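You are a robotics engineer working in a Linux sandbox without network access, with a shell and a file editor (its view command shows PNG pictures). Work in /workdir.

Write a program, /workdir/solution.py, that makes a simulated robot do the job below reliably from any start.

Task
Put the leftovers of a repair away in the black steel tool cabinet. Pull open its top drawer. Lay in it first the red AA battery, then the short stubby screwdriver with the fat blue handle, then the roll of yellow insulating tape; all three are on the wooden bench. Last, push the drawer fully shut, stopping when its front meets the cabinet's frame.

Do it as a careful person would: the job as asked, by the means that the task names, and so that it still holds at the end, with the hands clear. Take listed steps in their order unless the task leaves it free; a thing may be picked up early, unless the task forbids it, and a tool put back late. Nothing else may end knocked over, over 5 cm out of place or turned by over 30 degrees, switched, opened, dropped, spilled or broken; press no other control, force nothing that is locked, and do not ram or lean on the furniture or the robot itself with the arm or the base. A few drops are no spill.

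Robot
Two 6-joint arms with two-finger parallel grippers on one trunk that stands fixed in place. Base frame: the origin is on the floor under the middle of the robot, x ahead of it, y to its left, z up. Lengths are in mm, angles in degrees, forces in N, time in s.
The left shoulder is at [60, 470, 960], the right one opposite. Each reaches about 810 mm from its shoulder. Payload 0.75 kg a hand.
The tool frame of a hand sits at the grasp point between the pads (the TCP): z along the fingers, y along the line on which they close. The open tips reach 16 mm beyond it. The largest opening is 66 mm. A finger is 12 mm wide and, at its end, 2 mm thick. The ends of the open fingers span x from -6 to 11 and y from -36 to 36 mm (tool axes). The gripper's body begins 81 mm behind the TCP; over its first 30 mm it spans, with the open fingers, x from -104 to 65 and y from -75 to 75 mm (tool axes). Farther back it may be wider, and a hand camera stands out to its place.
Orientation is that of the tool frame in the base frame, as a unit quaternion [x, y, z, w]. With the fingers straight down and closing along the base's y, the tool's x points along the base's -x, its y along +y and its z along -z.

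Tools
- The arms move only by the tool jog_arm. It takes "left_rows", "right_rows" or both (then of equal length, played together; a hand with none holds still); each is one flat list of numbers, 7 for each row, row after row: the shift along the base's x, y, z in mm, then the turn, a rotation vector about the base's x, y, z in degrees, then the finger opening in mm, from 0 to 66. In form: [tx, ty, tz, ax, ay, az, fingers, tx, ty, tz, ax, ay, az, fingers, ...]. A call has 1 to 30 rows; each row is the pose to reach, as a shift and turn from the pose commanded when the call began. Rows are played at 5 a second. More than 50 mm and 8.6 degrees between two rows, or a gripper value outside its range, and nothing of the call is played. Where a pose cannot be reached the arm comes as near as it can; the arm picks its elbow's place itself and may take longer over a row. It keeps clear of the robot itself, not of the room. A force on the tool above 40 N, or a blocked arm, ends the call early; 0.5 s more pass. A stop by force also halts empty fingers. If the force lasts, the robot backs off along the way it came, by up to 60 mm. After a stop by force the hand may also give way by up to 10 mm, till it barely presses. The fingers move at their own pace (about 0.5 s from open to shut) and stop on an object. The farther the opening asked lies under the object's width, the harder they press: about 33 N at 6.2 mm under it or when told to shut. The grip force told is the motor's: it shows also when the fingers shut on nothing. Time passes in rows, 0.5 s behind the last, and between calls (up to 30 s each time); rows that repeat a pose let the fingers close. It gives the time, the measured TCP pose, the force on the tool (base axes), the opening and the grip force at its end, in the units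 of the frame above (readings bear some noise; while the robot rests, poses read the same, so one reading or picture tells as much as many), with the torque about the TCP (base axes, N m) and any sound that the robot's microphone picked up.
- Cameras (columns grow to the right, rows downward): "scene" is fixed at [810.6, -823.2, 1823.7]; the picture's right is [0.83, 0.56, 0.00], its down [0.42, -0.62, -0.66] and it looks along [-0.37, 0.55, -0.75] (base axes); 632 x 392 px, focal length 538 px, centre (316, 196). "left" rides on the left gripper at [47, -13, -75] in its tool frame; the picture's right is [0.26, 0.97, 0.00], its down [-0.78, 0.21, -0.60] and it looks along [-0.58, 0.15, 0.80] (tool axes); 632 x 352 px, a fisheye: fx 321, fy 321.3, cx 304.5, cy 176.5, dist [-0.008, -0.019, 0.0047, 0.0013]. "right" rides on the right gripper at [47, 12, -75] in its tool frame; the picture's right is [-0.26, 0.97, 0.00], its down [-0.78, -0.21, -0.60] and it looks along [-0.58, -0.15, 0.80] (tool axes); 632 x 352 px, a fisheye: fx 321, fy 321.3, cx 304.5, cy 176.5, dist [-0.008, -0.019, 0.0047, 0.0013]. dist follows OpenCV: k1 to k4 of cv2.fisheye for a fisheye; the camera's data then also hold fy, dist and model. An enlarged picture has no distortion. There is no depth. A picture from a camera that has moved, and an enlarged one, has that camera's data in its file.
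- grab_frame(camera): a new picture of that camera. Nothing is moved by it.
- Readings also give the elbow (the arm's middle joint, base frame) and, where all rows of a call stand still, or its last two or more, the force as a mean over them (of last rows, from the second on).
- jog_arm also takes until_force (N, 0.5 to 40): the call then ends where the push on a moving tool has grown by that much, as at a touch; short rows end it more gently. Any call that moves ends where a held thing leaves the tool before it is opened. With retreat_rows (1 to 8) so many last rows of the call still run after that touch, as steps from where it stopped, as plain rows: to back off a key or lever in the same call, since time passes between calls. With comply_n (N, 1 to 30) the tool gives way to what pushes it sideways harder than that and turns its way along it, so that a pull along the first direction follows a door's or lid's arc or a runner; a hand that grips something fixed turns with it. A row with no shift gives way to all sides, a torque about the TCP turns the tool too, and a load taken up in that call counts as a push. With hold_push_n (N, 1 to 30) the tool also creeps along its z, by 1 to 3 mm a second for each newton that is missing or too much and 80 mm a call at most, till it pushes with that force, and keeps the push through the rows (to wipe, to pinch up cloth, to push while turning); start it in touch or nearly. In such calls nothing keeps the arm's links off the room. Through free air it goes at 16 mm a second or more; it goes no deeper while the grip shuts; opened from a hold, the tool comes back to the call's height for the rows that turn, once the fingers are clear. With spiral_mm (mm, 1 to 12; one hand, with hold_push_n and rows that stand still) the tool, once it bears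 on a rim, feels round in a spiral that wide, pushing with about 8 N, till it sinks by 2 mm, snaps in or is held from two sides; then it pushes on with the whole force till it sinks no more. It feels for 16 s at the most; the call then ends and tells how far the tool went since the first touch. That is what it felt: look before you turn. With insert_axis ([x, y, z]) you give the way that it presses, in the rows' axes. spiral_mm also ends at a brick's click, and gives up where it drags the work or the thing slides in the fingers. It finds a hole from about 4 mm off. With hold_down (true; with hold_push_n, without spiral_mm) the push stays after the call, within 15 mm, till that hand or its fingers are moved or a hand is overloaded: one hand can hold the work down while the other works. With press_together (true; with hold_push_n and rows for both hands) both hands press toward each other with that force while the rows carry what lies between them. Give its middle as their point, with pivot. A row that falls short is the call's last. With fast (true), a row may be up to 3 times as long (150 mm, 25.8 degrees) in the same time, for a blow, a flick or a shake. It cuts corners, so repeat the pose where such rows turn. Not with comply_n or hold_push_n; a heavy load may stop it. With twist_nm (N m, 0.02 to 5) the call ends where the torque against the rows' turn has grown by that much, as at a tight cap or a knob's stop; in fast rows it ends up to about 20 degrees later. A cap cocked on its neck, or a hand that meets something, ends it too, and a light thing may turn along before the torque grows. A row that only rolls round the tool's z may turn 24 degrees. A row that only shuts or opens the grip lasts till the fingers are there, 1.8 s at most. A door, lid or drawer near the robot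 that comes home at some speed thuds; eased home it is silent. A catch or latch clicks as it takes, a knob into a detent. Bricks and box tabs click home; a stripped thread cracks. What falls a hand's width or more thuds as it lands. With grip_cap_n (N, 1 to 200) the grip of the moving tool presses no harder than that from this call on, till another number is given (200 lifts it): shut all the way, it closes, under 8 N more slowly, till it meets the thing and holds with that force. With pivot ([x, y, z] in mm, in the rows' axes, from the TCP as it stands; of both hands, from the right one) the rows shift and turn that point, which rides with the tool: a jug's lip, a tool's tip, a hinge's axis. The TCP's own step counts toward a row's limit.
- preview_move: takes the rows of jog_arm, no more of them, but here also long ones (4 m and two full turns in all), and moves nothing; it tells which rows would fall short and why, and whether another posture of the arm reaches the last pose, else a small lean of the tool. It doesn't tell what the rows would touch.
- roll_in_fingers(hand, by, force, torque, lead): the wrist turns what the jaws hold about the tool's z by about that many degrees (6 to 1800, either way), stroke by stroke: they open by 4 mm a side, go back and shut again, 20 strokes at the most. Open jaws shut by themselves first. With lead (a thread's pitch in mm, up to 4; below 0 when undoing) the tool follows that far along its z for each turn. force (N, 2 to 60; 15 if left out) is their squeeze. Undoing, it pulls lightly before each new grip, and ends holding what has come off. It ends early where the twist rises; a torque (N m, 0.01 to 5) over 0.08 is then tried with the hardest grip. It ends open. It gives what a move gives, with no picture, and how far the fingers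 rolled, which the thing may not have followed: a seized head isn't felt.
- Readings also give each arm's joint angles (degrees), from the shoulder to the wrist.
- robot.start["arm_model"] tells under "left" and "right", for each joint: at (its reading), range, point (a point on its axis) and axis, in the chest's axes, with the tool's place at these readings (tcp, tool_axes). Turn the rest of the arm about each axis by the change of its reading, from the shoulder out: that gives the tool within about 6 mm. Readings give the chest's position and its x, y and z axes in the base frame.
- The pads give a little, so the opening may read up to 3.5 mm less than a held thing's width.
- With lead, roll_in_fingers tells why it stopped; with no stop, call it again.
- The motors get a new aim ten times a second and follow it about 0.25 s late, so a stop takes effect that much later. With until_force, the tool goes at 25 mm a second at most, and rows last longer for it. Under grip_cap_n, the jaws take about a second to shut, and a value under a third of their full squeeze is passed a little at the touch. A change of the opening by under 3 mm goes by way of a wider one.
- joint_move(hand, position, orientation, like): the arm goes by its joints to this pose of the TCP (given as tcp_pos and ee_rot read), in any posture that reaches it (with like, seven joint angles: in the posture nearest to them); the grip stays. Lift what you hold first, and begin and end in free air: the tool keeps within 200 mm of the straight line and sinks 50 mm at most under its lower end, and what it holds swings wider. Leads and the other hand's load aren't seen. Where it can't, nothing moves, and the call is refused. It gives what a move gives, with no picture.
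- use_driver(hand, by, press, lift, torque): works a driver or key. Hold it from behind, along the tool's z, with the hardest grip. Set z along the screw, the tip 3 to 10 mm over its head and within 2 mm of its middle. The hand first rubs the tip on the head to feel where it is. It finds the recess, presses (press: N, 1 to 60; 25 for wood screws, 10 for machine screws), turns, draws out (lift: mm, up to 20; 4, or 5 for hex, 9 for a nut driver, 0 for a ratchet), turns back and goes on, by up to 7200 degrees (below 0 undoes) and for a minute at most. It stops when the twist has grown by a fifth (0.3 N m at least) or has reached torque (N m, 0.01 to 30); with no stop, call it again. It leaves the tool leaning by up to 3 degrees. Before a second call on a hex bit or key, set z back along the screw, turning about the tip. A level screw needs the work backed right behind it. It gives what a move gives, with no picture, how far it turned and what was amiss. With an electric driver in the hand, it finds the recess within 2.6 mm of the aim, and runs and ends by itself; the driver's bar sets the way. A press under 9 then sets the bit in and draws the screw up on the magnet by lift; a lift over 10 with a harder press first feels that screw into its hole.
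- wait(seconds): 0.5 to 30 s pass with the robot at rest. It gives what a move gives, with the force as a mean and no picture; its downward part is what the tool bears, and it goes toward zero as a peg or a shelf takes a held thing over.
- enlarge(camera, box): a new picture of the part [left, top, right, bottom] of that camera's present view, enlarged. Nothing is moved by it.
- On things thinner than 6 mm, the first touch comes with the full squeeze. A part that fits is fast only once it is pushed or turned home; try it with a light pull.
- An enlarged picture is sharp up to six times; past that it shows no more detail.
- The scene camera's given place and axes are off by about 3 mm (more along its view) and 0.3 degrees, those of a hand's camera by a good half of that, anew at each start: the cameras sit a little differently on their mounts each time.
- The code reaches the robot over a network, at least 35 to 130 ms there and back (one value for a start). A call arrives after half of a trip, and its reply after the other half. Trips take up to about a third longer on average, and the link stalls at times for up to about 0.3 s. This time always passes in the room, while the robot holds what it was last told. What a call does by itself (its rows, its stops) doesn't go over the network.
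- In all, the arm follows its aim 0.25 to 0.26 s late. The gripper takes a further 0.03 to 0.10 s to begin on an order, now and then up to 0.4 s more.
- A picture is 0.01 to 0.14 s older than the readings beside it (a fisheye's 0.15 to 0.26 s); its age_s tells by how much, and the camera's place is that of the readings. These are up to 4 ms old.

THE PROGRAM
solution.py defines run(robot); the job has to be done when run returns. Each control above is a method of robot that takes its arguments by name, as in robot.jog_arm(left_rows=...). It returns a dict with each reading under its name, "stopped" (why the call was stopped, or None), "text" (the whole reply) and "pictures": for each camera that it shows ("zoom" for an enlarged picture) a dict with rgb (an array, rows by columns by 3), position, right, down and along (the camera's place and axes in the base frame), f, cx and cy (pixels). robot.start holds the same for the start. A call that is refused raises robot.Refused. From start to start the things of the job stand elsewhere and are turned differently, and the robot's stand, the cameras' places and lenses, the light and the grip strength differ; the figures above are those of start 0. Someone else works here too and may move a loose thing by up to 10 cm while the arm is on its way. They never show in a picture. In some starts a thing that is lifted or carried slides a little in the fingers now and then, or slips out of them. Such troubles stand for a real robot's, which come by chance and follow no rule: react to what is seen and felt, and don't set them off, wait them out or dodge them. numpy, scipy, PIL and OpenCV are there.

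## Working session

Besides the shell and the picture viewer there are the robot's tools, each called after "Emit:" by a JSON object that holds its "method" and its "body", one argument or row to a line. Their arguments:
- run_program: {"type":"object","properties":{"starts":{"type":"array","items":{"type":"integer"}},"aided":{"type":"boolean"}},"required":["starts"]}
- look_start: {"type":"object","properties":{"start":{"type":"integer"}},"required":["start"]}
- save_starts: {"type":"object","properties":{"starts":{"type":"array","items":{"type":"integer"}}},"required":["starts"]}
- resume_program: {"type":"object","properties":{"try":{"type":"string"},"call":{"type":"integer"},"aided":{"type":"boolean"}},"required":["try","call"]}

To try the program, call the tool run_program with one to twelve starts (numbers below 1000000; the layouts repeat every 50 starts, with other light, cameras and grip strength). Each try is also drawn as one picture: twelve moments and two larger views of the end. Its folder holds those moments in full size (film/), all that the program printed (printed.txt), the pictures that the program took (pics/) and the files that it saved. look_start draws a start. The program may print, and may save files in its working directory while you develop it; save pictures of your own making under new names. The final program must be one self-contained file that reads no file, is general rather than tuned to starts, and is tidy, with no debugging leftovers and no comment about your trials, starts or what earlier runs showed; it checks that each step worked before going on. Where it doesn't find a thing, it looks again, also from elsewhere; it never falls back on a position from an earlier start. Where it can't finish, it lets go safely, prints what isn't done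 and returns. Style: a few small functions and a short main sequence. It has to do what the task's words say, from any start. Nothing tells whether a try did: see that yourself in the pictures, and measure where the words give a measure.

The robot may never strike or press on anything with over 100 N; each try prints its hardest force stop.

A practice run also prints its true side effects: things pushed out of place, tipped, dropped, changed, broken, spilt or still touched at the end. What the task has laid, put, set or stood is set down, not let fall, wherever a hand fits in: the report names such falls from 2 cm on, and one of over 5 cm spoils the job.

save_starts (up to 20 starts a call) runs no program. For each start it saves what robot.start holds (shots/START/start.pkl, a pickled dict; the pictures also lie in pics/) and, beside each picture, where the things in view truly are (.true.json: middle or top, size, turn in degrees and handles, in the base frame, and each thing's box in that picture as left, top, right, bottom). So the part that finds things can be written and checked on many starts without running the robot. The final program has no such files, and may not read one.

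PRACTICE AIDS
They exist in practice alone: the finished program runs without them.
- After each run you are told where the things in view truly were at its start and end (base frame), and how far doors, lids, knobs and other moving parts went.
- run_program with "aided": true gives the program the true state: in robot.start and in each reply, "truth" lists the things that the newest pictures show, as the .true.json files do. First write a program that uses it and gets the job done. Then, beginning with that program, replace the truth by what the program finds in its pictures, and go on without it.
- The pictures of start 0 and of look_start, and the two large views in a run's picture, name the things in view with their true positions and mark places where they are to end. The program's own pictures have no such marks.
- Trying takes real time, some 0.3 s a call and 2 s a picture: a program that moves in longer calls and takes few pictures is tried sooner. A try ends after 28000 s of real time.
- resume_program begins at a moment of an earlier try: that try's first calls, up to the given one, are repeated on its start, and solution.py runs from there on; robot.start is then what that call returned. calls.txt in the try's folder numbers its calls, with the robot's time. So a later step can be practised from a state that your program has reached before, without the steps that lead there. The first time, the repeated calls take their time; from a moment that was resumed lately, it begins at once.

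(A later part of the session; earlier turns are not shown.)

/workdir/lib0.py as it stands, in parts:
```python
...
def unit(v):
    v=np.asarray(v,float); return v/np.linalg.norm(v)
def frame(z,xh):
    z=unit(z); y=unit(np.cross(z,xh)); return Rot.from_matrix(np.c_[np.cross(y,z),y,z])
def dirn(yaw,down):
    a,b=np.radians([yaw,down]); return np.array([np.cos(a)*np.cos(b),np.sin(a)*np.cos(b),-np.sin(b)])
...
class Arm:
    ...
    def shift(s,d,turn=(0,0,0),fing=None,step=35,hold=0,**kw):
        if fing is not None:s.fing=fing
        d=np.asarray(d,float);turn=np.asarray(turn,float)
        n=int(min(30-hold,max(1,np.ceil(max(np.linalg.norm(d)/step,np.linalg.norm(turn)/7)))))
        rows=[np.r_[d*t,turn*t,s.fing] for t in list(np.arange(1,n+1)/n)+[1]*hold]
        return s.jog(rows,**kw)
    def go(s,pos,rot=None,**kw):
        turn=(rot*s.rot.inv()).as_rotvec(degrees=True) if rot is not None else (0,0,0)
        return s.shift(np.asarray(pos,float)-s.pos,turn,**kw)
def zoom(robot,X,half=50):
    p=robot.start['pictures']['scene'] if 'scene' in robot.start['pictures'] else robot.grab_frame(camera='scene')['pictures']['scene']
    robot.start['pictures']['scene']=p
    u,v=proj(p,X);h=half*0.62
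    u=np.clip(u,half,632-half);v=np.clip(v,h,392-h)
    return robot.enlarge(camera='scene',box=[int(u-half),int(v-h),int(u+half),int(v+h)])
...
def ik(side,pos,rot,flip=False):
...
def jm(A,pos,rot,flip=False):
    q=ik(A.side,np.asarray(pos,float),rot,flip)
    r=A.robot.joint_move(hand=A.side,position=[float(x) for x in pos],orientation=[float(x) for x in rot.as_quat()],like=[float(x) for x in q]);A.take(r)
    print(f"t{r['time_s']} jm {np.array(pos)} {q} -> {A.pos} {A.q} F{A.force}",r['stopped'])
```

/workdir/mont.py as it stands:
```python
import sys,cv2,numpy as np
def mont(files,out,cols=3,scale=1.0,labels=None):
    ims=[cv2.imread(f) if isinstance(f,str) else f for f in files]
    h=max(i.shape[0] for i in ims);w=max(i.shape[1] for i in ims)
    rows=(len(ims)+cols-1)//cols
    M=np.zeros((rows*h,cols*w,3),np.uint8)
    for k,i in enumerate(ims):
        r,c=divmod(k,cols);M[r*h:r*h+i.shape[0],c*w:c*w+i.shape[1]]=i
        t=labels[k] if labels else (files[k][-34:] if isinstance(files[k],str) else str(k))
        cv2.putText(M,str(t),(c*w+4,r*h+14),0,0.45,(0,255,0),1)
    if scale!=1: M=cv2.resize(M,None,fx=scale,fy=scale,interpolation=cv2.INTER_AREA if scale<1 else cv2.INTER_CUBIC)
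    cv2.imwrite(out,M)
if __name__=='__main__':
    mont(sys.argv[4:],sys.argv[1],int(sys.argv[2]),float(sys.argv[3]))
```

Emit:
{"method": "run_program", "body": {
  "starts": [6],
  "aided": true
}}

```text
start 6: the program ran to its end; ended at 36 s after 45 calls; force stops 2, the hardest at 40 N; side effects: cabinet drawer6 is still touched; picture: runs/005_start6/film.png
truly, at the start (base frame, mm): top drawer cabinet drawer middle [837.0, -165.0, 751.0], slid to 0.0 (shut 0.0, open 435.0); aa battery middle [542.0, 337.0, 857.0], turned 75.0 degrees; stubby screwdriver middle [561.0, 231.0, 866.0], turned 174.0 degrees; insulating tape middle [675.0, 339.0, 859.0], turned 170.0 degrees
truly, at the end (base frame, mm): top drawer cabinet drawer middle [589.0, -165.0, 751.0], slid to 247.8 (shut 0.0, open 435.0); aa battery middle [542.0, 337.0, 857.0], turned 75.0 degrees; top drawer cabinet drawer inside top [679.0, -165.0, 738.0], turned -90.0 degrees; stubby screwdriver middle [561.0, 231.0, 866.0], turned 174.0 degrees; insulating tape middle [675.0, 339.0, 859.0], turned 170.0 degrees; precision screwdriver middle [559.0, 15.0, 744.0], turned 2.0 degrees; precision screwdriver middle [559.0, 55.0, 744.0], turned 0.0 degrees; pry tool middle [559.0, -385.0, 740.0], turned 2.0 degrees; precision screwdriver middle [559.0, 95.0, 744.0], turned -2.0 degrees
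truly, parts that move: top drawer cabinet drawer slides from 0 (shut) to 435 (open) mm: 0 at the start, 0 to 247.8 on the way, 247.8 at the end; second drawer cabinet drawer slides from 0 (shut) to 435 (open) mm: 0 at the start, 0 to 0 on the way, 0 at the end; third drawer cabinet drawer slides from 0 (shut) to 435 (open) mm: 0 at the start, 0 to 0 on the way, 0 at the end; fourth drawer cabinet drawer slides from 0 (shut) to 435 (open) mm: 0 at the start, 0 to 0 on the way, 0 at the end; fifth drawer cabinet drawer slides from 0 (shut) to 435 (open) mm: 0 at the start, 0 to 0 on the way, 0 at the end; solder sucker plunger slides from 0 (shut) to 36 (open) mm: -0 at the start, -0 to -0 on the way, -0 at the end; forceps arm turns from 0 (shut) to 32 (open) degrees: 0 at the start, 0 to 0 on the way, 0 at the end
 g21.5 q[  33.9   60.8    0.    87.    23.3  -55.4 -101. ] None ['stops so far: 2, the hardest at 40 N']
t25.5 right d[-5.  0.  0.  0.  0.  0.  0.] n1 -> [ 621.8 -168.1  784.5] z[96.4 25.5 -7.7] F[17.3  8.1 -0.6] gap23.5 g22.1 q[  34.2   60.4    0.    88.2   23.5  -56.3 -100.8] None ['stops so far: 2, the hardest at 40 N']
t26.3 right d[-5.  0.  0.  0.  0.  0.  0.] n1 -> [ 616.9 -168.2  784.4] z[96.4 25.5 -7.7] F[16.6  8.4 -1.8] gap23.5 g21.5 q[  34.6   60.     0.    89.4   23.8  -57.1 -100.7] None ['stops so far: 2, the hardest at 40 N']
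t27.1 right d[-5.  0.  0.  0.  0.  0.  0.] n1 -> [ 612.1 -168.1  784.4] z[96.4 25.5 -7.7] F[17.4  7.5 -0.9] gap23.5 g21.5 q[  34.9   59.7    0.    90.4   24.   -57.8 -100.6] None ['stops so far: 2, the hardest at 40 N']
t28.3 right d[-30.   0.   0.   0.   0.   0.   0.] n3 -> [ 582.1 -168.   784.6] z[96.5 25.2 -7.8] F[15.6  8.1 -1.8] gap23.5 g21.7 q[ 37.4  57.5   0.   96.9  25.8 -62.2 -99.9] None ['stops so far: 2, the hardest at 40 N']
t29.6 right d[-30.   0.   0.   0.   0.   0.   0.] n3 -> [ 553.4 -168.1  784.7] z[96.4 25.4 -7.7] F[14.3  6.9 -2. ] gap23.5 g21.5 q[ 39.9  55.9   0.  102.6  27.6 -66.3 -99. ] None ['stops so far: 2, the hardest at 40 N']
t30.8 right d[-30.   0.   0.   0.   0.   0.   0.] n3 -> [ 524.6 -167.8  784.7] z[96.6 24.9 -7.6] F[12.7  6.1 -2. ] gap23.5 g22.0 q[ 42.9  54.6   0.  107.6  30.3 -70.2 -98.3] None ['stops so far: 2, the hardest at 40 N']
t32.0 right d[-30.   0.   0.   0.   0.   0.   0.] n3 -> [ 494.7 -167.7  784.9] z[96.6 24.7 -7.4] F[13.6  6.3 -2.8] gap23.5 g21.7 q[ 46.3  53.5   0.  112.4  33.4 -73.8 -97.3] None ['stops so far: 2, the hardest at 40 N']
t33.2 right d[-30.   0.   0.   0.   0.   0.   0.] n3 -> [ 462.7 -167.6  785.4] z[96.5 25.  -7.3] F[10.3  8.1 -4.6] gap23.5 g21.8 q[ 50.2  52.6   0.  117.1  36.7 -77.4 -95.7] None ['stops so far: 2, the hardest at 40 N']
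t34.4 right d[-30.   0.   0.   0.   0.   0.   0.] n3 -> [ 432.7 -167.3  785.5] z[96.5 25.3 -7.2] F[ 9.4  7.1 -3.5] gap23.5 g22.2 q[ 54.5  52.    0.  120.9  40.5 -80.4 -94.2] None ['stops so far: 2, the hardest at 40 N']
t35.6 right d[-30.   0.   0.   0.   0.   0.   0.] n3 -> [ 403.  -167.1  785.7] z[96.5 25.1 -7.3] F[ 9.8  7.9 -4.9] gap23.5 g21.9 q[ 59.3  51.7   0.  124.1  45.2 -82.9 -92.6] None ['stops so far: 2, the hardest at 40 N']
{'name': 'top drawer cabinet drawer', 'centre': [589.0, -165.0, 751.0], 'handles': [[396.0, -165.0, 782.0]], 'moves': 'slides', 'axis': [-1.0, 0.0, 0.0], 'now': 247.7, 'shut_open': [0.0, 435.0]}
```

```bash
cd /workdir; d=$(ls -d runs/* | tail -1); cut -c1-250 $d/printed.txt | head -22; python3 mont.py tmp/m.png 3 1 $(ls $d/pics/*.png | sed -n 4,15p)
```

```text
t3.6 jm [ 544. -195.  900.] [  37.5   33.6    0.   116.1   26.9  -57.4 -101.9] -> [ 544.8 -196.   897.2] [  37.3   33.8    0.   115.9   27.   -56.5 -101.9] F[4.5 1.5 5.6] None
t5.2 right d[  39.2   11.  -115.2    0.    -0.9    0.    66. ] n4 -> [ 580.  -184.4  778.4] z[96.  26.1 -9.7] F[-8.2 -4.4  9.5] gap66.0 g0.0 q[ 35.5  57.    0.   99.6  23.  -62.7 -98.4] None []
t6.0 right d[ 4.  -0.6  3.6  0.8 -0.4 -0.3 66. ] n1 -> [ 584.4 -183.5  780.4] z[96.2 25.8 -8.6] F[-9.5 -5.5 11. ] gap66.0 g0.1 q[ 35.3  57.4   0.   98.6  23.  -62.7 -98. ] None []
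t7.2 right d[34.6 18.5  1.6  0.1  0.1 -0.  55. ] n2 -> [ 618.  -166.4  782.5] z[96.4 25.4 -7.6] F[-12.1  -8.   10.6] gap55.2 g0.1 q[  34.7   60.6    0.    88.6   24.1  -56.9 -100.4] None []
t8.0 right d[ 1.   1.4 -0.5 -0.5  0.5  0.3 55. ] n1 -> [ 619.9 -165.9  780.7] z[96.2 26.  -8.7] F[-12.9  -7.6   9. ] gap55.2 g0.1 q[  34.4   60.7    0.    88.2   23.4  -56.  -100.5] None []
t9.0 right d[ 5.  0.  0.  0.  0.  0. 55.] n1 -> [ 623.9 -164.7  780.8] z[96.2 26.  -8.9] F[-13.8  -6.7   9.8] gap55.2 g0.1 q[  34.2   61.     0.    87.1   23.5  -55.  -100.7] None []
t9.8 right d[ 5.  0.  0.  0.  0.  0. 55.] n1 -> [ 629.1 -165.4  780.4] z[96.1 26.  -9.1] F[-12.7  -7.9  10.5] gap55.2 g0.2 q[  33.9   61.5    0.    85.9   23.3  -54.2 -100.8] None []
t10.7 right d[ 5.  0.  0.  0.  0.  0. 55.] n1 -> [ 633.2 -166.2  781.2] z[96.2 26.  -8.9] F[-14.9  -8.6  10.3] gap55.2 g0.0 q[  33.5   61.7    0.    85.    23.   -53.6 -100.9] None []
t11.5 right d[ 5.  0.  0.  0.  0.  0. 55.] n1 -> [ 638.5 -166.1  780.9] z[96.2 25.9 -9. ] F[-14.   -6.8   9.6] gap55.2 g0.0 q[  33.1   62.2    0.    83.7   22.9  -52.7 -101.1] None []
t12.3 right d[ 5.  0.  0.  0.  0.  0. 55.] n1 -> [ 643.5 -165.2  781.2] z[96.2 25.9 -9. ] F[-14.3  -7.9  10.3] gap55.2 g0.0 q[  32.9   62.6    0.    82.4   22.9  -51.8 -101.4] None []
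t13.1 right d[ 5.  0.  0.  0.  0.  0. 55.] n1 -> [ 647.6 -165.7  780.4] z[96.2 25.9 -9. ] F[-14.6  -7.8   9.5] gap55.2 g0.0 q[  32.6   63.2    0.    81.2   22.7  -51.2 -101.5] None []
t13.9 right d[ 5.  0.  0.  0.  0.  0. 55.] n1 -> [ 653.4 -165.   780.4] z[96.2 25.9 -9. ] F[-15.   -7.6  10.7] gap55.2 g0.0 q[  32.3   63.7    0.    79.6   22.6  -50.2 -101.7] None []
t14.8 right d[ 5.  0.  0.  0.  0.  0. 55.] n1 -> [ 658.3 -165.2  780.3] z[96.2 25.8 -9.1] F[-15.4  -8.5  10.5] gap55.2 g0.2 q[  31.9   64.3    0.    78.3   22.4  -49.3 -101.9] None []
t15.6 right d[ 5.  0.  0.  0.  0.  0. 55.] n1 -> [ 662.6 -165.1  779.5] z[96.1 26.1 -9. ] F[-21.5 -10.8  12.3] gap54.9 g1.0 q[  31.6   64.8    0.    76.9   22.3  -48.5 -102. ] None []
t16.6 right d[ 5.  0.  0.  0.  0.  0. 55.] n1 -> [ 663.2 -164.7  779. ] z[96.2 25.9 -8.8] F[-9.1 -3.2  0.9] gap56.0 g2.5 q[  31.7   65.1    0.    76.6   22.5  -48.7 -101.8] stopped in row 1 (right hand): the force on the tool passed its limit at 40 N
t18.0 right d[ 5.  0.  0.  0.  0.  0. 55.] n1 -> [ 663.2 -164.6  779. ] z[96.3 25.6 -8.9] F[-10.9  -3.1   2.6] gap55.5 g1.8 q[  31.7   65.1    0.    76.6   22.7  -48.7 -101.8] stopped in row 1 (right hand): the force on the tool passed its limit at 4
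t19.0 right d[-15.   0.   0.   0.   0.   0.  55.] n1 -> [ 647.6 -169.5  769.5] z[ 96.1  25.4 -10.5] F[ 15.3   7.6 -12. ] gap55.3 g0.9 q[  32.3   64.3    0.    80.8   22.5  -51.  -101.3] None ['stops so far: 2, the hardest at 40 N']
t20.4 right d[0. 0. 0. 0. 0. 0. 0.] n3 -> [ 650.3 -167.9  784.5] z[96.5 25.2 -7.8] F[3.8 2.1 1. ] gap23.6 g22.4 q[  32.3   63.     0.    81.    22.8  -51.6 -101.5] None ['stops so far: 2, the hardest at 40 N']
t21.4 right d[-5.  0.  0.  0.  0.  0.  0.] n1 -> [ 647.8 -168.   784.6] z[96.4 25.4 -7.9] F[25.3 12.8 -3. ] gap23.6 g22.0 q[  32.4   62.7    0.    81.8   22.6  -52.  -101.5] None ['stops so far: 2, the hardest at 40 N']
t22.2 right d[-5.  0.  0.  0.  0.  0.  0.] n1 -> [ 642.6 -168.   784.8] z[96.4 25.5 -7.8] F[22.7 10.6 -2.8] gap23.6 g21.8 q[  32.8   62.2    0.    83.1   22.7  -52.8 -101.4] None ['stops so far: 2, the hardest at 40 N']
t23.1 right d[-5.  0.  0.  0.  0.  0.  0.] n1 -> [ 636.9 -168.2  784.9] z[96.4 25.5 -7.9] F[21.   9.8 -2.4] gap23.6 g21.6 q[  33.1   61.7    0.    84.5   22.9  -53.8 -101.2] None ['stops so far: 2, the hardest at 40 N']
t23.9 right d[-5.  0.  0.  0.  0.  0.  0.] n1 -> [ 632.7 -168.3  784.6] z[96.4 25.5 -7.9] F[18.6  9.5 -2.5] gap23.5 g22.0 q[  33.4   61.3    0.    85.6   23.1  -54.5 -101.1] None ['stops so far: 2, the hardest at 40 N']
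```

View /workdir/tmp/m.png

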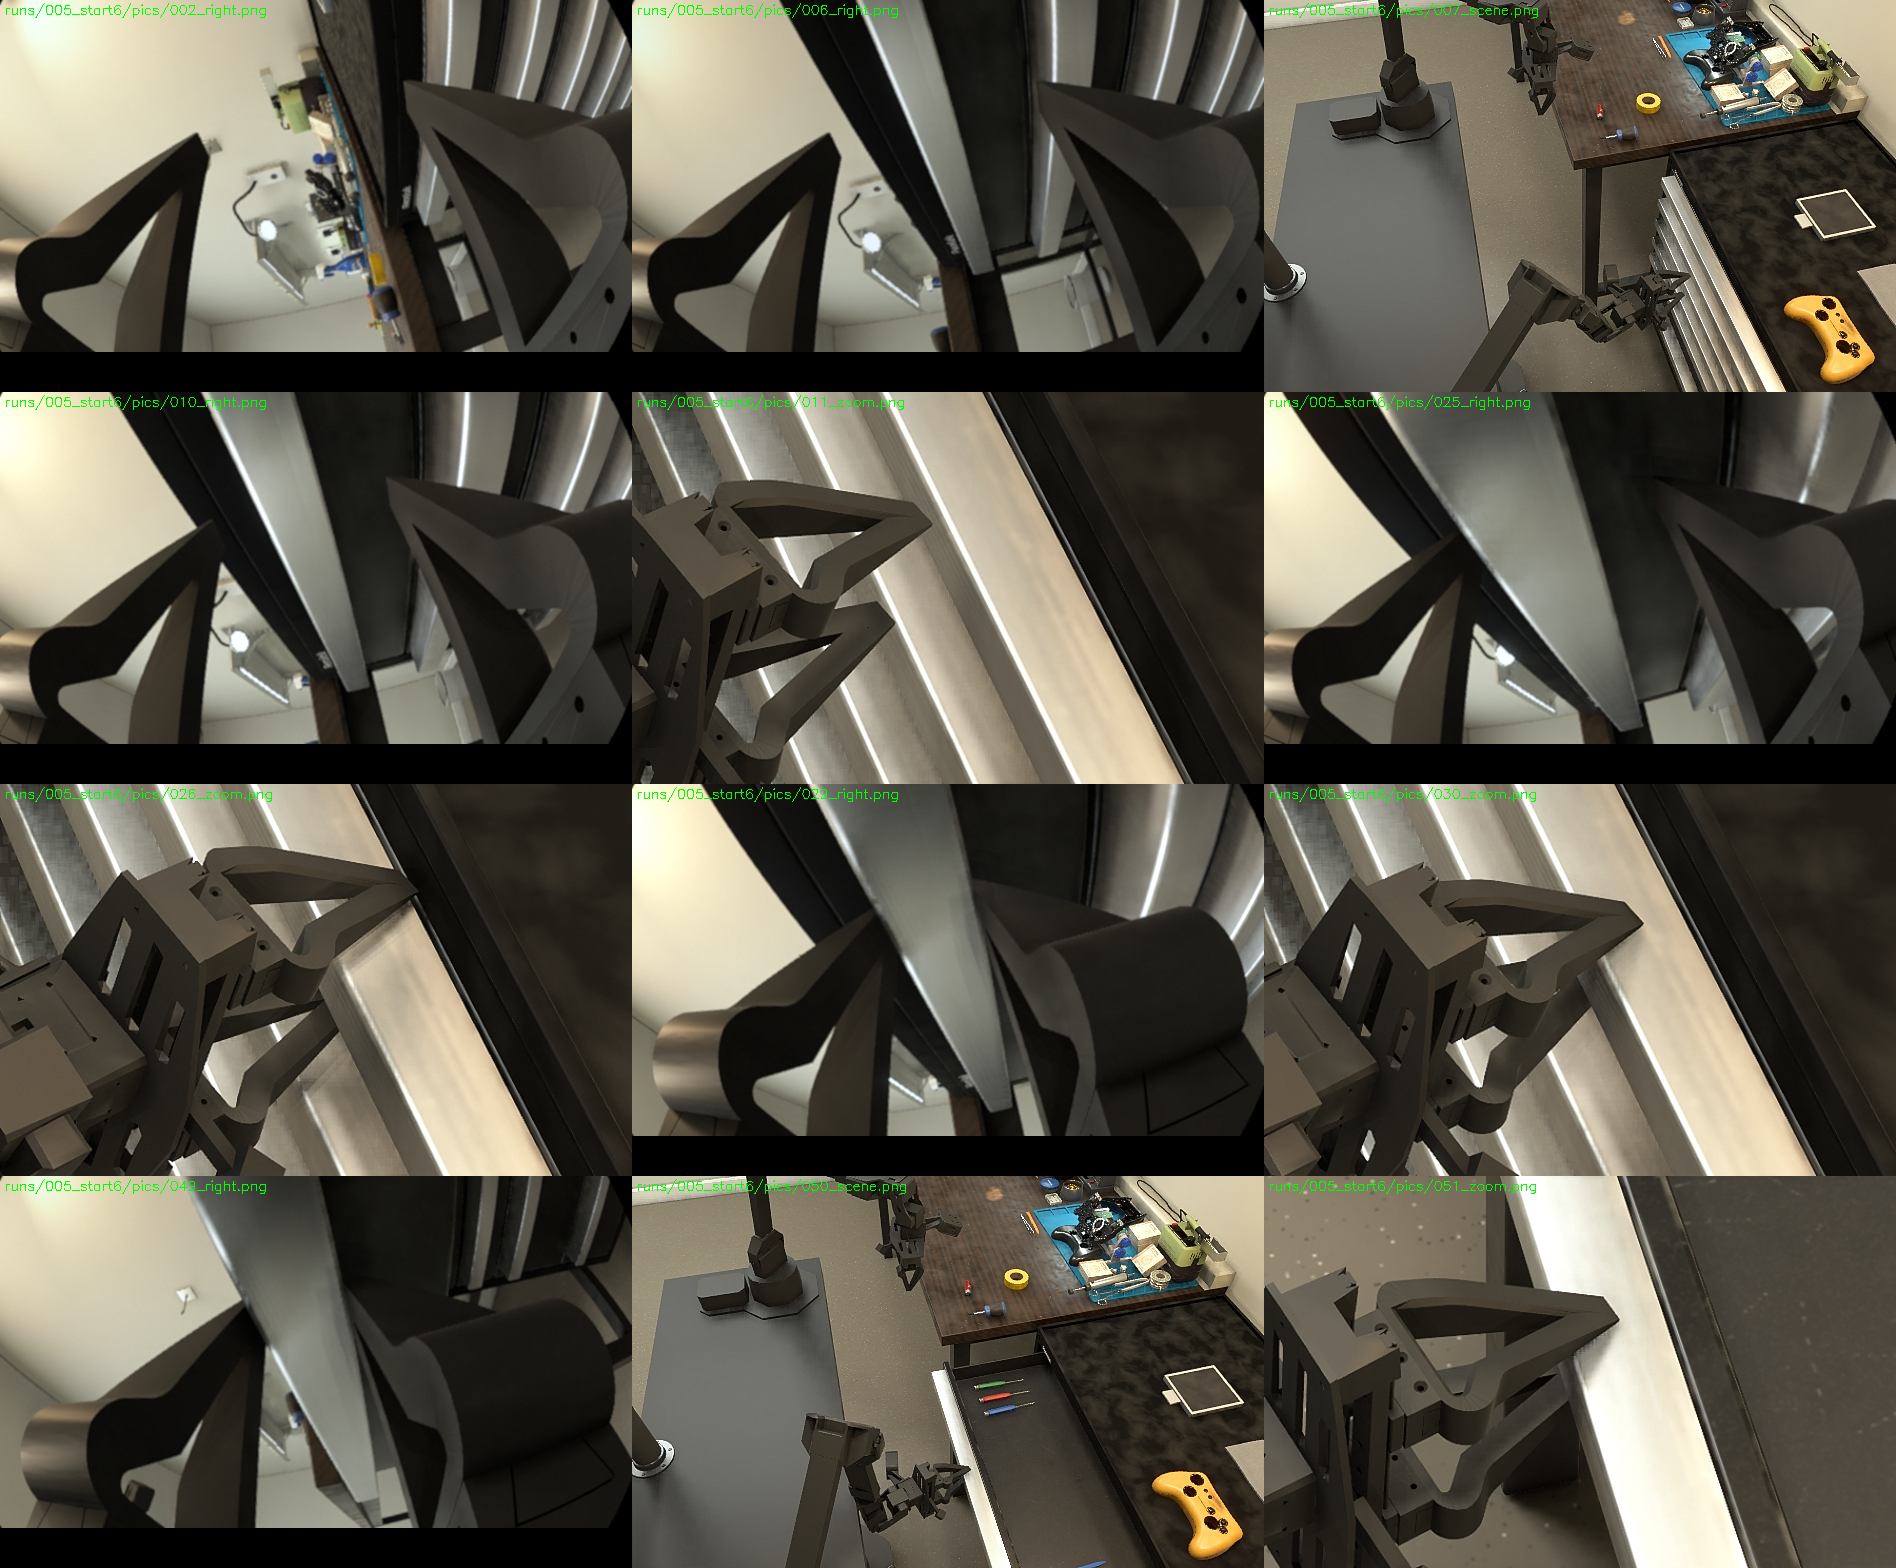

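```bash
cd /workdir; cat > t2.py <<'E'
from lib0 import *
import pickle,json
from scipy.optimize import least_squares
def fproj(p,X,Rw=None,t=0,c=None):
    A=np.array([p['right'],p['down'],p['along']]);pos=p['position']
    if Rw is not None:
        A=Rw.apply(A);pos=c+Rw.apply(pos-c)+t
    d=(np.atleast_2d(X)-pos)@A.T
    r=np.hypot(d[:,0],d[:,1]);th=np.arctan2(r,d[:,2]);k=p['dist']
    td=th*(1+k[0]*th**2+k[1]*th**4+k[2]*th**6+k[3]*th**8)
    return np.c_[p['cx']+p['f']*td*d[:,0]/r,p['cy']+p['fy']*td*d[:,1]/r]
for s in range(20):
    d=pickle.load(open(f'shots/{s}/start.pkl','rb'));p=d['pictures']['left'];c=np.array(d['left_tcp_pos'])
    T=[t for t in json.load(open(f'shots/{s}/pics/000_left.true.json'))['things'] if 'box' in t and 'drawer' not in t['name']]
    X=np.array([t['centre'] for t in T]);U=np.array([[(t['box'][0]+t['box'][2])/2,(t['box'][1]+t['box'][3])/2] for t in T])
    f=lambda v:np.r_[(fproj(p,X,Rot.from_rotvec(v[:3],degrees=True),v[3:],c)-U).ravel(),v[3:]/15]
    r=least_squares(f,np.zeros(6))
    print(s,len(T),r.x,np.abs(r.fun).max().round(1),(fproj(p,X)-U).mean(0))
E
python3 t2.py
```

```text
0 4 [ 0.   2.5 -4.5  3.5 14.  -4.3] 2.5 [-2.8 -6. ]
1 4 [  0.3   4.5  -2.2  -3.3 -20.4  11. ] 1.4 [-20.5 -17.8]
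2 3 [ 2.  -3.5 -2.4  6.3  7.4 -1.1] 1.0 [-4.1 21.2]
3 3 [ 4.9 -0.2 -0.6  4.6  4.8 -4.2] 1.6 [14.8  7.3]
4 3 [ -7.6  -3.1  -0.7 -14.6  27.4 -12. ] 1.8 [-5.2 -2.8]
5 3 [ -0.2  -0.6  -5.4   5.5  17.2 -12. ] 1.5 [-6.7  5.7]
6 3 [ -2.1  -1.5  -3.5  -3.5  15.7 -13.2] 1.0 [-5.7 -3.7]
7 3 [ 0.8  4.7 -3.  11.8  5.5 69.2] 4.6 [ 4.9 17.6]
8 4 [ 2.8  3.   2.1  5.6  0.5 -3.2] 0.7 [16.  -7.4]
9 3 [-4.7  6.7  3.6 18.3 12.1 35.1] 2.3 [7.6 5.1]
10 3 [-11.8  -5.5  -4.8  -4.4  42.5   5.9] 2.9 [-26.   15.2]
11 3 [ -1.7   2.3   3.5  -3.3 -29.6  16.3] 2.5 [ -8.5 -12.4]
12 4 [  0.7  -1.9  -1.2   3.1   4.4 -11. ] 1.1 [-2.2  4.8]
13 2 [  5.5  -6.9  -5.7 -10.    7.9   3.6] 0.7 [-4.9 25.5]
14 3 [ -0.9  -1.   -4.3   0.1 -16.7 -20.4] 1.4 [-30.4  -8.5]
15 4 [ 2.1 -0.9  0.9  4.  -8.7 -6.3] 1.9 [-0.7  3. ]
16 3 [-8.9 -0.1  5.6  6.1 25.6 12.1] 1.7 [12.9  0.9]
17 3 [ -9.5   3.5   2.8 -14.   12.6  21.5] 1.4 [  0.9 -21.8]
18 3 [ -2.4   2.    1.1 -11.3 -14.5  28.9] 1.9 [-4.9 -6.3]
19 3 [-0.7  0.2  2.2 -8.9 -7.3  0.7] 0.6 [ 2.  -4.7]
```

```bash
cd /workdir; cat lib0.py > solution.py; cat >> solution.py <<'E'
import pickle
def run(robot):
    for X in [[450,100,780],[640,100,780],[450,-420,780],[560,50,744]]:
        zoom(robot,X,60)
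    L=Arm(robot,'left')
    pos=np.array([520,200,960.]);rot=frame(dirn(-30,65),[-1,.5,0])
    jm(L,pos,rot)
    rng=np.random.default_rng(0);log=[]
    import io,contextlib
    for i in range(70):
        sc=[40,15,5][i%3]
        d=rng.normal(size=3)*sc;d-=0.3*(pos-[500,200,1000])*sc/40;t=rng.normal(size=3)*sc/12
        if pos[2]+d[2]<930:d[2]=abs(d[2])
        p2=pos+d;r2=Rot.from_rotvec(t,degrees=True)*rot
        q=ik('left',p2,r2)
        if q is None or q[3]<30: continue
        pos,rot=p2,r2
        with contextlib.redirect_stdout(io.StringIO()):
            r=L.shift(d,t)
        log.append((q,L.q,ik('left',L.pos,L.rot),pos,L.pos,L.force,np.array(r['left_wrist_torque'])))
    pickle.dump(log,open('lag.pkl','wb'))
    for tilt,P in [(0,[520,430]),(30,[620,450]),(42,[720,450]),(50,[740,450]),(58,[750,450])]:
        rot=frame(dirn(0,90-tilt),[-1,0,-1])
        L.go(P+[920],rot,fing=30);L.go(P+[895],rot);L.go(P+[885],rot)
        L.shift([0,0,-40],step=2,until_force=5)
        print('TIP',tilt,L.pos+L.rot.apply([0,0,16]))
        robot.grab_frame(camera='left');zoom(robot,L.pos+[-30,0,20],70)
        L.shift([0,0,50])
E
```

```text
(no output)
```

Emit:
{"method": "resume_program", "body": {
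  "try": "runs/005_start6",
  "call": 42,
  "aided": true
}}

```text
start 6: the program ran to its end; ended at 138 s after 111 calls; force stops 2, the hardest at 40 N; side effects: cabinet drawer6 is still touched; picture: runs/006_start6/film.png
truly, at the start (base frame, mm): top drawer cabinet drawer middle [837.0, -165.0, 751.0], slid to 0.0 (shut 0.0, open 435.0); aa battery middle [542.0, 337.0, 857.0], turned 75.0 degrees; stubby screwdriver middle [561.0, 231.0, 866.0], turned 174.0 degrees; insulating tape middle [675.0, 339.0, 859.0], turned 170.0 degrees
truly, at the end (base frame, mm): top drawer cabinet drawer middle [586.0, -165.0, 751.0], slid to 251.3 (shut 0.0, open 435.0); aa battery middle [542.0, 337.0, 857.0], turned 75.0 degrees; top drawer cabinet drawer inside top [676.0, -165.0, 738.0], turned -90.0 degrees; stubby screwdriver middle [561.0, 231.0, 866.0], turned 174.0 degrees; insulating tape middle [675.0, 339.0, 859.0], turned 170.0 degrees; tweezers leg middle [796.0, 580.0, 853.0], turned to -0.0 degrees (shut 0.0, open 4.0); tweezers middle [791.0, 582.0, 853.0], turned -90.0 degrees; controller front shell middle [889.0, 438.0, 871.0], turned -90.0 degrees; pry tool middle [816.0, 595.0, 852.0], turned -94.0 degrees; controller chassis middle [933.0, 450.0, 928.0], turned -90.0 degrees; joystick carton middle [886.0, 313.0, 866.0], turned -92.0 degrees; solder sucker plunger middle [798.0, 251.0, 865.0], slid to -0.0 (shut 0.0, open 36.0); holder cradle middle [965.0, 429.0, 898.0], turned to -0.0 degrees (shut 0.0, open 40.0); solder sucker release button middle [853.0, 259.0, 876.0], slid to -0.0 (shut 0.0, open 2.0); precision screwdriver middle [556.0, 15.0, 744.0], turned 2.0 degrees; circuit board holder middle [967.0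, 414.0, 879.0], turned -90.0 degrees
truly, parts that move: top drawer cabinet drawer slides from 0 (shut) to 435 (open) mm: 0 at the start, 0 to 251.4 on the way, 251.3 at the end; second drawer cabinet drawer slides from 0 (shut) to 435 (open) mm: 0 at the start, 0 to 0 on the way, 0 at the end; third drawer cabinet drawer slides from 0 (shut) to 435 (open) mm: 0 at the start, 0 to 0 on the way, 0 at the end; fourth drawer cabinet drawer slides from 0 (shut) to 435 (open) mm: 0 at the start, 0 to 0 on the way, 0 at the end; fifth drawer cabinet drawer slides from 0 (shut) to 435 (open) mm: 0 at the start, 0 to 0 on the way, 0 at the end; solder sucker plunger slides from 0 (shut) to 36 (open) mm: -0 at the start, -0 to -0 on the way, -0 at the end; forceps arm turns from 0 (shut) to 32 (open) degrees: 0 at the start, 0 to 0 on the way, 0 at the end; chip puller arm turns from 0 (shut) to 15 (open) degrees: -0 at the start, -0 to -0 on the way, -0 at the end
7.8 -7.1 17.9  8.3] None ['stops so far: 2, the hardest at 40 N']
t129.8 left d[ -5.1  -0.3 -36.3  -0.1   2.6  -0.4  30. ] n2 -> [740.3 447.5 886.6] z[ 77.   -0.5 -63.9] F[-0.1  0.7  3.9] gap30.0 g0.0 q[ 2.3 44.2  0.  69.2 -5.4 16.4  6.5] None ['stops so far: 2, the hardest at 40 N']
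t131.1 left d[  0.   0. -40.   0.   0.   0.  30.] n20 -> [739.2 447.4 881.6] z[ 76.3  -0.6 -64.7] F[ 6.1 -1.2 -2.8] gap30.0 g0.1 q[ 2.3 44.5  0.  69.3 -5.2 16.6  6.3] stopped in row 3 (left hand): the force on the tool changed by as much as was asked; the commanded pose now lies on the row's line, as far along as the tool got ['stops so far: 2, the hardest at 40 N', "stopped in row 3 (left hand): the force on the tool changed by as much as was asked; the commanded pose now lies on the row's line, as far along as the tool got"]
TIP 50 [751.4 447.3 871.3]
t132.3 left d[ 0.  0. 50.  0.  0.  0. 30.] n2 -> [736.7 447.5 913.1] z[ 73.9  -0.7 -67.4] F[-4.1 -0.4 -8.3] gap30.0 g0.1 q[ 2.3 42.1  0.  66.4 -3.4 24.   4.3] None ['stops so far: 2, the hardest at 40 N']
t133.3 left d[ 13.3   2.5   6.9  -0.  -10.4   0.5  30. ] n2 -> [752.3 451.2 927.8] z[ 84.9   0.6 -52.8] F[22.  -2.4 -2.8] gap30.0 g0.0 q[  2.2  41.8   0.   69.7 -11.9  10.7  13.2] None ['stops so far: 2, the hardest at 40 N']
t134.2 left d[ -2.3  -1.2 -32.8   0.1   0.2  -0.5  30. ] n1 -> [750.9 450.3 921.2] z[ 86.8   0.  -49.6] F[ 4.  -2.4  3.9] gap30.0 g0.1 q[  2.2  41.8   0.   72.5 -19.1   5.8  20. ] None ['stops so far: 2, the hardest at 40 N']
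t135.4 left d[ -0.9  -0.3 -36.2   0.    2.3   0.   30. ] n2 -> [748.7 449.2 880.7] z[ 84.3  -0.5 -53.8] F[-6.7  1.5  4.8] gap30.0 g0.0 q[  2.2  45.4   0.   72.5 -18.7   4.9  19.5] None ['stops so far: 2, the hardest at 40 N']
t136.7 left d[  0.   0. -40.   0.   0.   0.  30.] n20 -> [749.  449.4 879.7] z[ 84.6  -0.4 -53.3] F[ 7.9 -2.5 -3. ] gap30.0 g0.1 q[  2.2  45.5   0.   72.6 -21.1   4.4  22. ] stopped in row 4 (left hand): the force on the tool changed by as much as was asked; the commanded pose now lies on the row's line, as far along as the tool got ['stops so far: 2, the hardest at 40 N', "stopped in row 4 (left hand): the force on the tool changed by as much as was asked; the commanded pose now lies on the row's line, as far along as the tool got"]
TIP 58 [762.5 449.3 871.2]
t138.0 left d[ 0.  0. 50.  0.  0.  0. 30.] n2 -> [746.  449.6 907.6] z[ 82.2  -0.2 -57. ] F[-3.  -1.  -8.7] gap30.0 g0.1 q[ 2.2 42.6  0.  70.8 -8.4 11.4  9. ] None ['stops so far: 2, the hardest at 40 N']
```

```bash
cd /workdir; d=$(ls -d runs/* | tail -1); grep -B2 TIP $d/printed.txt | cut -c1-330; python3 mont.py tmp/m.png 3 1 $(ls $d/pics/*zoom.png); python3 -c "
import pickle,numpy as np
np.set_printoptions(suppress=True,precision=2,linewidth=200)
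L=pickle.load(open('$d/lag.pkl','rb'))
k=[0,1,3,4,5,6]
for a,b in list(zip(L[:-1],L[1:]))[:26]:
    print((b[0]-a[0])[k].round(1),(b[0]-b[1])[k],(b[3]-b[4]).round(1),b[5])
"
```

```text
t108.0 left d[ -0.7  -1.4 -16.1   0.2   0.2   0.   30. ] n1 -> [521.8 431.  884.3] z[  -0.4    0.6 -100. ] F[4.6 0.9 5.9] gap30.3 g0.0 q[ 4.9 26.8  0.  86.2 -0.3 67.3  5. ] None ['stops so far: 2, the hardest at 40 N']
t111.0 left d[  0.   0. -40.   0.   0.   0.  30.] n20 -> [521.4 429.3 866.3] z[  -0.2    0.6 -100. ] F[ 0.6  0.5 -0.7] gap30.3 g0.1 q[ 5.1 28.1  0.  87.8 -0.3 64.3  5.3] stopped in row 12 (left hand): the force on the tool changed by as much as was asked; the commanded pose now lies on the row's line, as far along as the tool go
TIP 0 [521.4 429.4 850.3]
--
t115.4 left d[ -1.5  -0.4 -25.3  -0.2   1.7   0.4  30. ] n1 -> [618.6 451.  885.1] z[ 49.9   0.1 -86.7] F[ 4.4 -1.5  5.8] gap30.3 g0.1 q[ 2.4 28.   0.  89.5 -2.3 32.7  3.8] None ['stops so far: 2, the hardest at 40 N']
t118.3 left d[  0.   0. -40.   0.   0.   0.  30.] n20 -> [619.4 451.1 868.8] z[ 50.   -0.1 -86.6] F[-0.4 -0.2 -1.5] gap30.0 g0.2 q[ 2.3 29.6  0.  90.4 -2.1 30.1  4. ] stopped in row 11 (left hand): the force on the tool changed by as much as was asked; the commanded pose now lies on the row's line, as far along as the tool got [
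TIP 30 [627.4 451.1 854.9]
--
t122.8 left d[ -4.6   1.1 -18.3   0.1   1.3   0.   30. ] n1 -> [720.5 450.5 885. ] z[ 67.    0.5 -74.2] F[5.9 0.1 5.1] gap29.9 g0.2 q[ 2.2 42.6  0.  68.3 -3.7 27.2  5. ] None ['stops so far: 2, the hardest at 40 N']
t125.7 left d[  0.   0. -40.   0.   0.   0.  30.] n20 -> [721.1 452.6 868.4] z[ 67.8   0.4 -73.5] F[-10.3   0.7  -2.1] gap30.0 g0.0 q[ 2.  43.9  0.  69.6 -4.  23.9  5.4] stopped in row 11 (left hand): the force on the tool changed by as much as was asked; the commanded pose now lies on the row's line, as far along as the tool go
TIP 42 [732.  452.7 856.6]
--
t129.8 left d[ -5.1  -0.3 -36.3  -0.1   2.6  -0.4  30. ] n2 -> [740.3 447.5 886.6] z[ 77.   -0.5 -63.9] F[-0.1  0.7  3.9] gap30.0 g0.0 q[ 2.3 44.2  0.  69.2 -5.4 16.4  6.5] None ['stops so far: 2, the hardest at 40 N']
t131.1 left d[  0.   0. -40.   0.   0.   0.  30.] n20 -> [739.2 447.4 881.6] z[ 76.3  -0.6 -64.7] F[ 6.1 -1.2 -2.8] gap30.0 g0.1 q[ 2.3 44.5  0.  69.3 -5.2 16.6  6.3] stopped in row 3 (left hand): the force on the tool changed by as much as was asked; the commanded pose now lies on the row's line, as far along as the tool got ['
TIP 50 [751.4 447.3 871.3]
--
t135.4 left d[ -0.9  -0.3 -36.2   0.    2.3   0.   30. ] n2 -> [748.7 449.2 880.7] z[ 84.3  -0.5 -53.8] F[-6.7  1.5  4.8] gap30.0 g0.0 q[  2.2  45.4   0.   72.5 -18.7   4.9  19.5] None ['stops so far: 2, the hardest at 40 N']
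t136.7 left d[  0.   0. -40.   0.   0.   0.  30.] n20 -> [749.  449.4 879.7] z[ 84.6  -0.4 -53.3] F[ 7.9 -2.5 -3. ] gap30.0 g0.1 q[  2.2  45.5   0.   72.6 -21.1   4.4  22. ] stopped in row 4 (left hand): the force on the tool changed by as much as was asked; the commanded pose now lies on the row's line, as far along as the tool
TIP 58 [762.5 449.3 871.2]
[-3.1  1.   0.9  2.8 -3.5 -3.9] [-0.38 -1.04 -0.58  0.5  -0.31 -0.25] [ 3.7  0.2 13.8] [10.1 -6.2  3.5]
[ 0.9 -2.   4.2 -0.3 -2.6  1. ] [ 0.21 -2.21  0.04  0.1  -0.51  0.3 ] [ 0.2 -2.6 21. ] [17.5 -9.5  1.5]
[-2.9 -1.8  2.6 -5.  -0.7 -0.5] [-0.24 -2.48  0.08 -0.29 -0.29 -0.09] [ 1.4  2.1 21.9] [16.7 -9.3  0.9]
[-0.4  1.9 -0.8  0.8 -2.2 -0.1] [-0.01 -0.56 -0.58 -0.07 -0.7  -0.03] [ 4.5 -2.1  9.7] [-13.8   6.7  -1.2]
[ 0.8 -0.8  1.1 -0.9 -0.   1.4] [ 0.4  -1.35 -0.28 -0.43  0.07  0.53] [ 0.1 -2.7 13.5] [11.6 -4.6  3.5]
[  8.4  -5.7   1.6 -15.1   6.4  18.1] [ 0.13 -1.97 -0.29 -0.05  0.48 -0.15] [-0.9  0.1 18.8] [14.7 -8.7  1. ]
[-2.6  3.1 -5.6  2.5  3.4 -2. ] [-0.19 -0.03 -1.29  0.06  0.46  0.01] [ 4.1 -0.2  7.7] [-15.3   9.6  -6. ]
[-1.3  0.6 -1.2  1.  -0.1 -1.4] [-0.3  -0.38 -0.65  0.1  -0.33 -0.15] [ 3.7 -0.2  7.6] [-15.    7.9  -5.1]
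[  5.6 -11.4  14.5  -7.6  -3.3   7. ] [ 0.06 -2.06  0.03 -0.34 -0.2  -0.19] [-0.6  1.  16.6] [12.7 -9.9  3.5]
[ 2.5  1.3 -6.3  1.2  5.3 -0.1] [-0.01 -0.55 -1.62  0.14  0.49 -0.43] [ 2.9 -2.3 14. ] [-6.2  6.5 -6.3]
[-1.8  0.4 -0.7  1.5 -0.8 -1.7] [-0.5  -0.25 -1.15  0.39 -0.43 -0.58] [ 5.8 -0.4  9.4] [-11.8   6.5  -3.4]
[ -0.6   9.8 -23.3   2.6   9.4  -1. ] [-0.42  0.31 -1.84  0.32  0.35 -0.39] [5.  0.2 8.8] [-13.4  10.2  -9.2]
[-3.8 -5.1  9.2  2.5 -6.3 -3.7] [-0.68 -2.25  0.55  0.53 -1.26 -0.77] [-0.2  5.2 17.5] [ 15.5 -11.1   6.1]
[ 0.7 -1.3  2.  -1.6 -0.2  1.8] [ 0.06 -1.97  0.29 -0.38 -0.88  0.03] [-1.4  1.5 17.7] [ 16.5 -10.7   7. ]
[ -5.9  -7.2  18.1   1.6 -11.7   1.3] [-0.13 -2.21  0.82 -0.16 -1.08  0.5 ] [-2.4  2.  14.3] [13.4 -7.8  3. ]
[ 1.8  3.   1.2 -1.4 -3.5  5.4] [ 0.07 -0.25  0.22  0.03 -0.64  0.12] [ 0.4 -1.5  0.6] [ 3.1 -0.7  6.1]
[ 1.   0.3 -0.8 -0.6  0.4  1.6] [ 0.   -0.2  -0.61  0.17 -0.11 -0.09] [ 2.2 -2.1  5.4] [-3.9  3.5  0.7]
[  9.5 -11.1  19.7 -11.3  -3.7  18.7] [ 0.42 -2.14  0.23 -0.63  0.28  0.57] [-2.4 -0.2 14.2] [11.1 -9.   2.2]
[ 0.4  4.5 -9.9  2.4  6.8 -2.5] [ 0.71 -0.07 -1.74 -0.11  1.37  0.43] [ 1.2 -5.8 10.4] [-8.3  8.2 -4.2]
[-1.4  0.3 -0.2  1.2 -1.2 -1.8] [ 0.23 -0.36 -1.19 -0.02  0.23  0.  ] [ 3.1 -4.1 10.1] [-10.9   6.8  -2.1]
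[  5.   -4.7  12.8 -10.7  -8.2  17.2] [ 0.63 -1.78  0.02 -0.89  0.05  0.73] [-1.4 -2.6 13.2] [10.6 -9.   0.8]
[-3.9  1.3 -2.5  4.1  1.4 -6.2] [ 0.   -0.37 -1.47  0.31  0.82 -0.3 ] [ 4.  -2.2 10.2] [-6.8  6.7 -5.2]
[ 0.6 -1.7  1.4 -0.1  0.8  0.4] [ 0.36 -1.98  0.   -0.06  0.16  0.4 ] [-1.6 -1.1 13.4] [ 9.  -6.2 -3.1]
[  1.2   5.8 -20.1   1.9  12.9  -3. ] [ 0.54 -0.07 -1.08 -0.3   0.32  0.6 ] [ 1.  -4.7  7.8] [-8.8 10.5 -6.1]
[-0.7  0.4  3.5 -0.  -5.1  0. ] [ 0.03 -0.28  0.43 -0.31 -0.74  0.34] [ 0.5 -0.6  0.6] [-0.1 -2.   6.4]
[-0.6  0.7  0.7  0.6 -2.   0.2] [-0.19 -0.01 -0.02  0.14 -0.58  0.06] [ 1.7 -1.   0.8] [ 0.2 -2.7  6.2]
```

View /workdir/tmp/m.png

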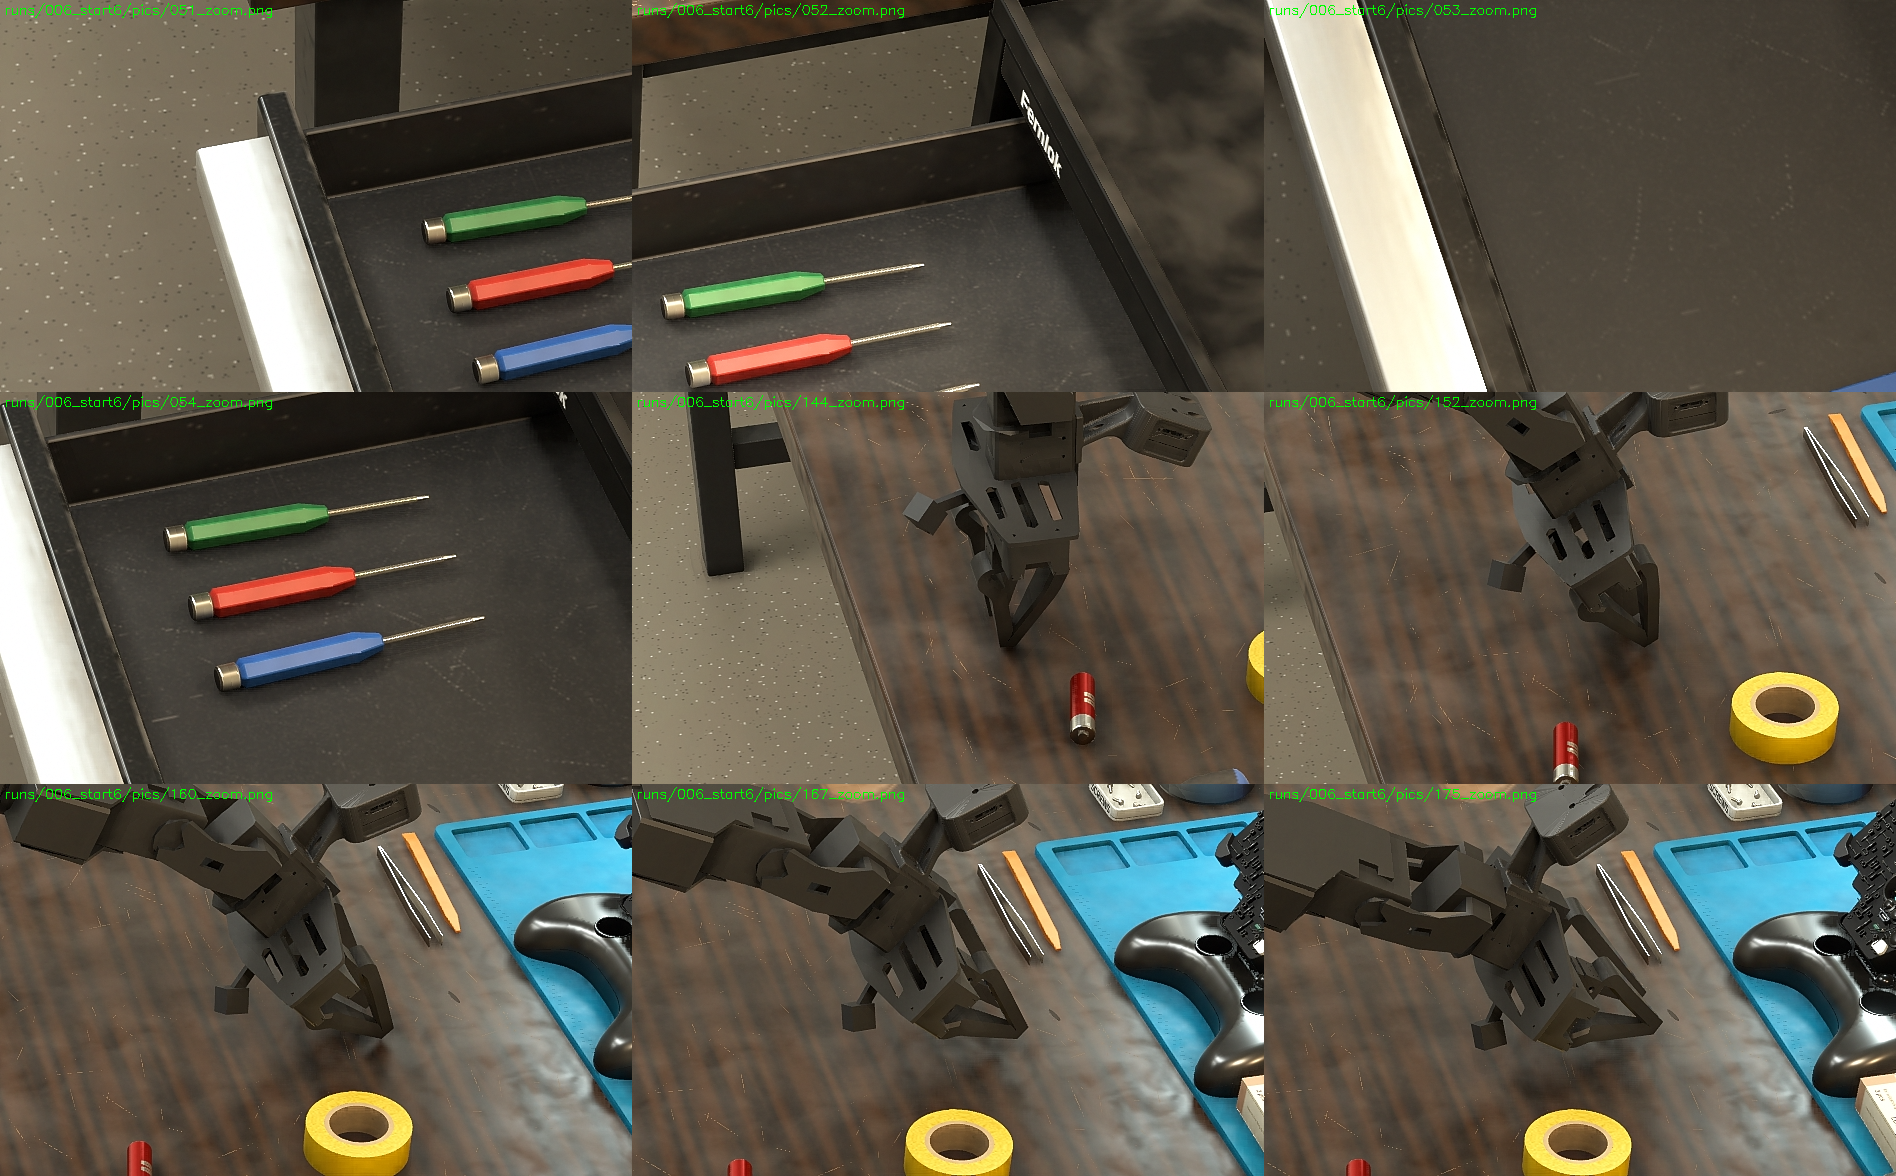

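```bash
cd /workdir; cat lib0.py > solution.py; cat >> solution.py <<'E'
def run(robot):
    L=Arm(robot,'left')
    P=np.array([520,300,960.]);c=robot.start['pictures']['scene']['position']
    v=unit(c-P);z=unit(np.cross(np.cross(v,[1,-.4,0]),v))
    k=0
    for xh in [np.cross(v,z),-v]:
        rot=frame(z,xh)
        q=ik('left',P,rot);fl=abs(q[4])>90
        jm(L,P,rot,fl);L.go(P,rot);
        for g in [66,14]:
            L.shift([0,0,0],fing=g,hold=3)
            p=zoom(robot,L.pos-z*70,75)['pictures']['zoom']
            ax=L.rot.apply([1,0,0] if k<2 else [0,1,0]);az=L.rot.apply([0,0,1])
            A,B=np.meshgrid(np.arange(-220,40,1/3),np.arange(-125,90,1/3))
            X=L.pos+A[...,None]*az+B[...,None]*ax-p['position']
            a=X@p['along'];im=cv2.remap(p['rgb'][...,::-1].copy(),(p['cx']+p['f']*(X@p['right'])/a).astype('f4'),(p['cy']+p['f']*(X@p['down'])/a).astype('f4'),1)
            im=(255*(im/255)**.6).astype('u1')
            for i in range(-220,41,20):
                cv2.putText(im,str(i),((i+220)*3,12),0,.4,(0,255,255))
                for j in range(-120,90,20):
                    cv2.circle(im,((i+220)*3,(j+125)*3),2 if i==j==0 else 1,(0,255,0),-1);cv2.putText(im,str(j),(0,(j+125)*3),0,.4,(0,255,255))
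            cv2.imwrite(f'g{k}.png',im);k+=1
E
```

```text
(no output)
```

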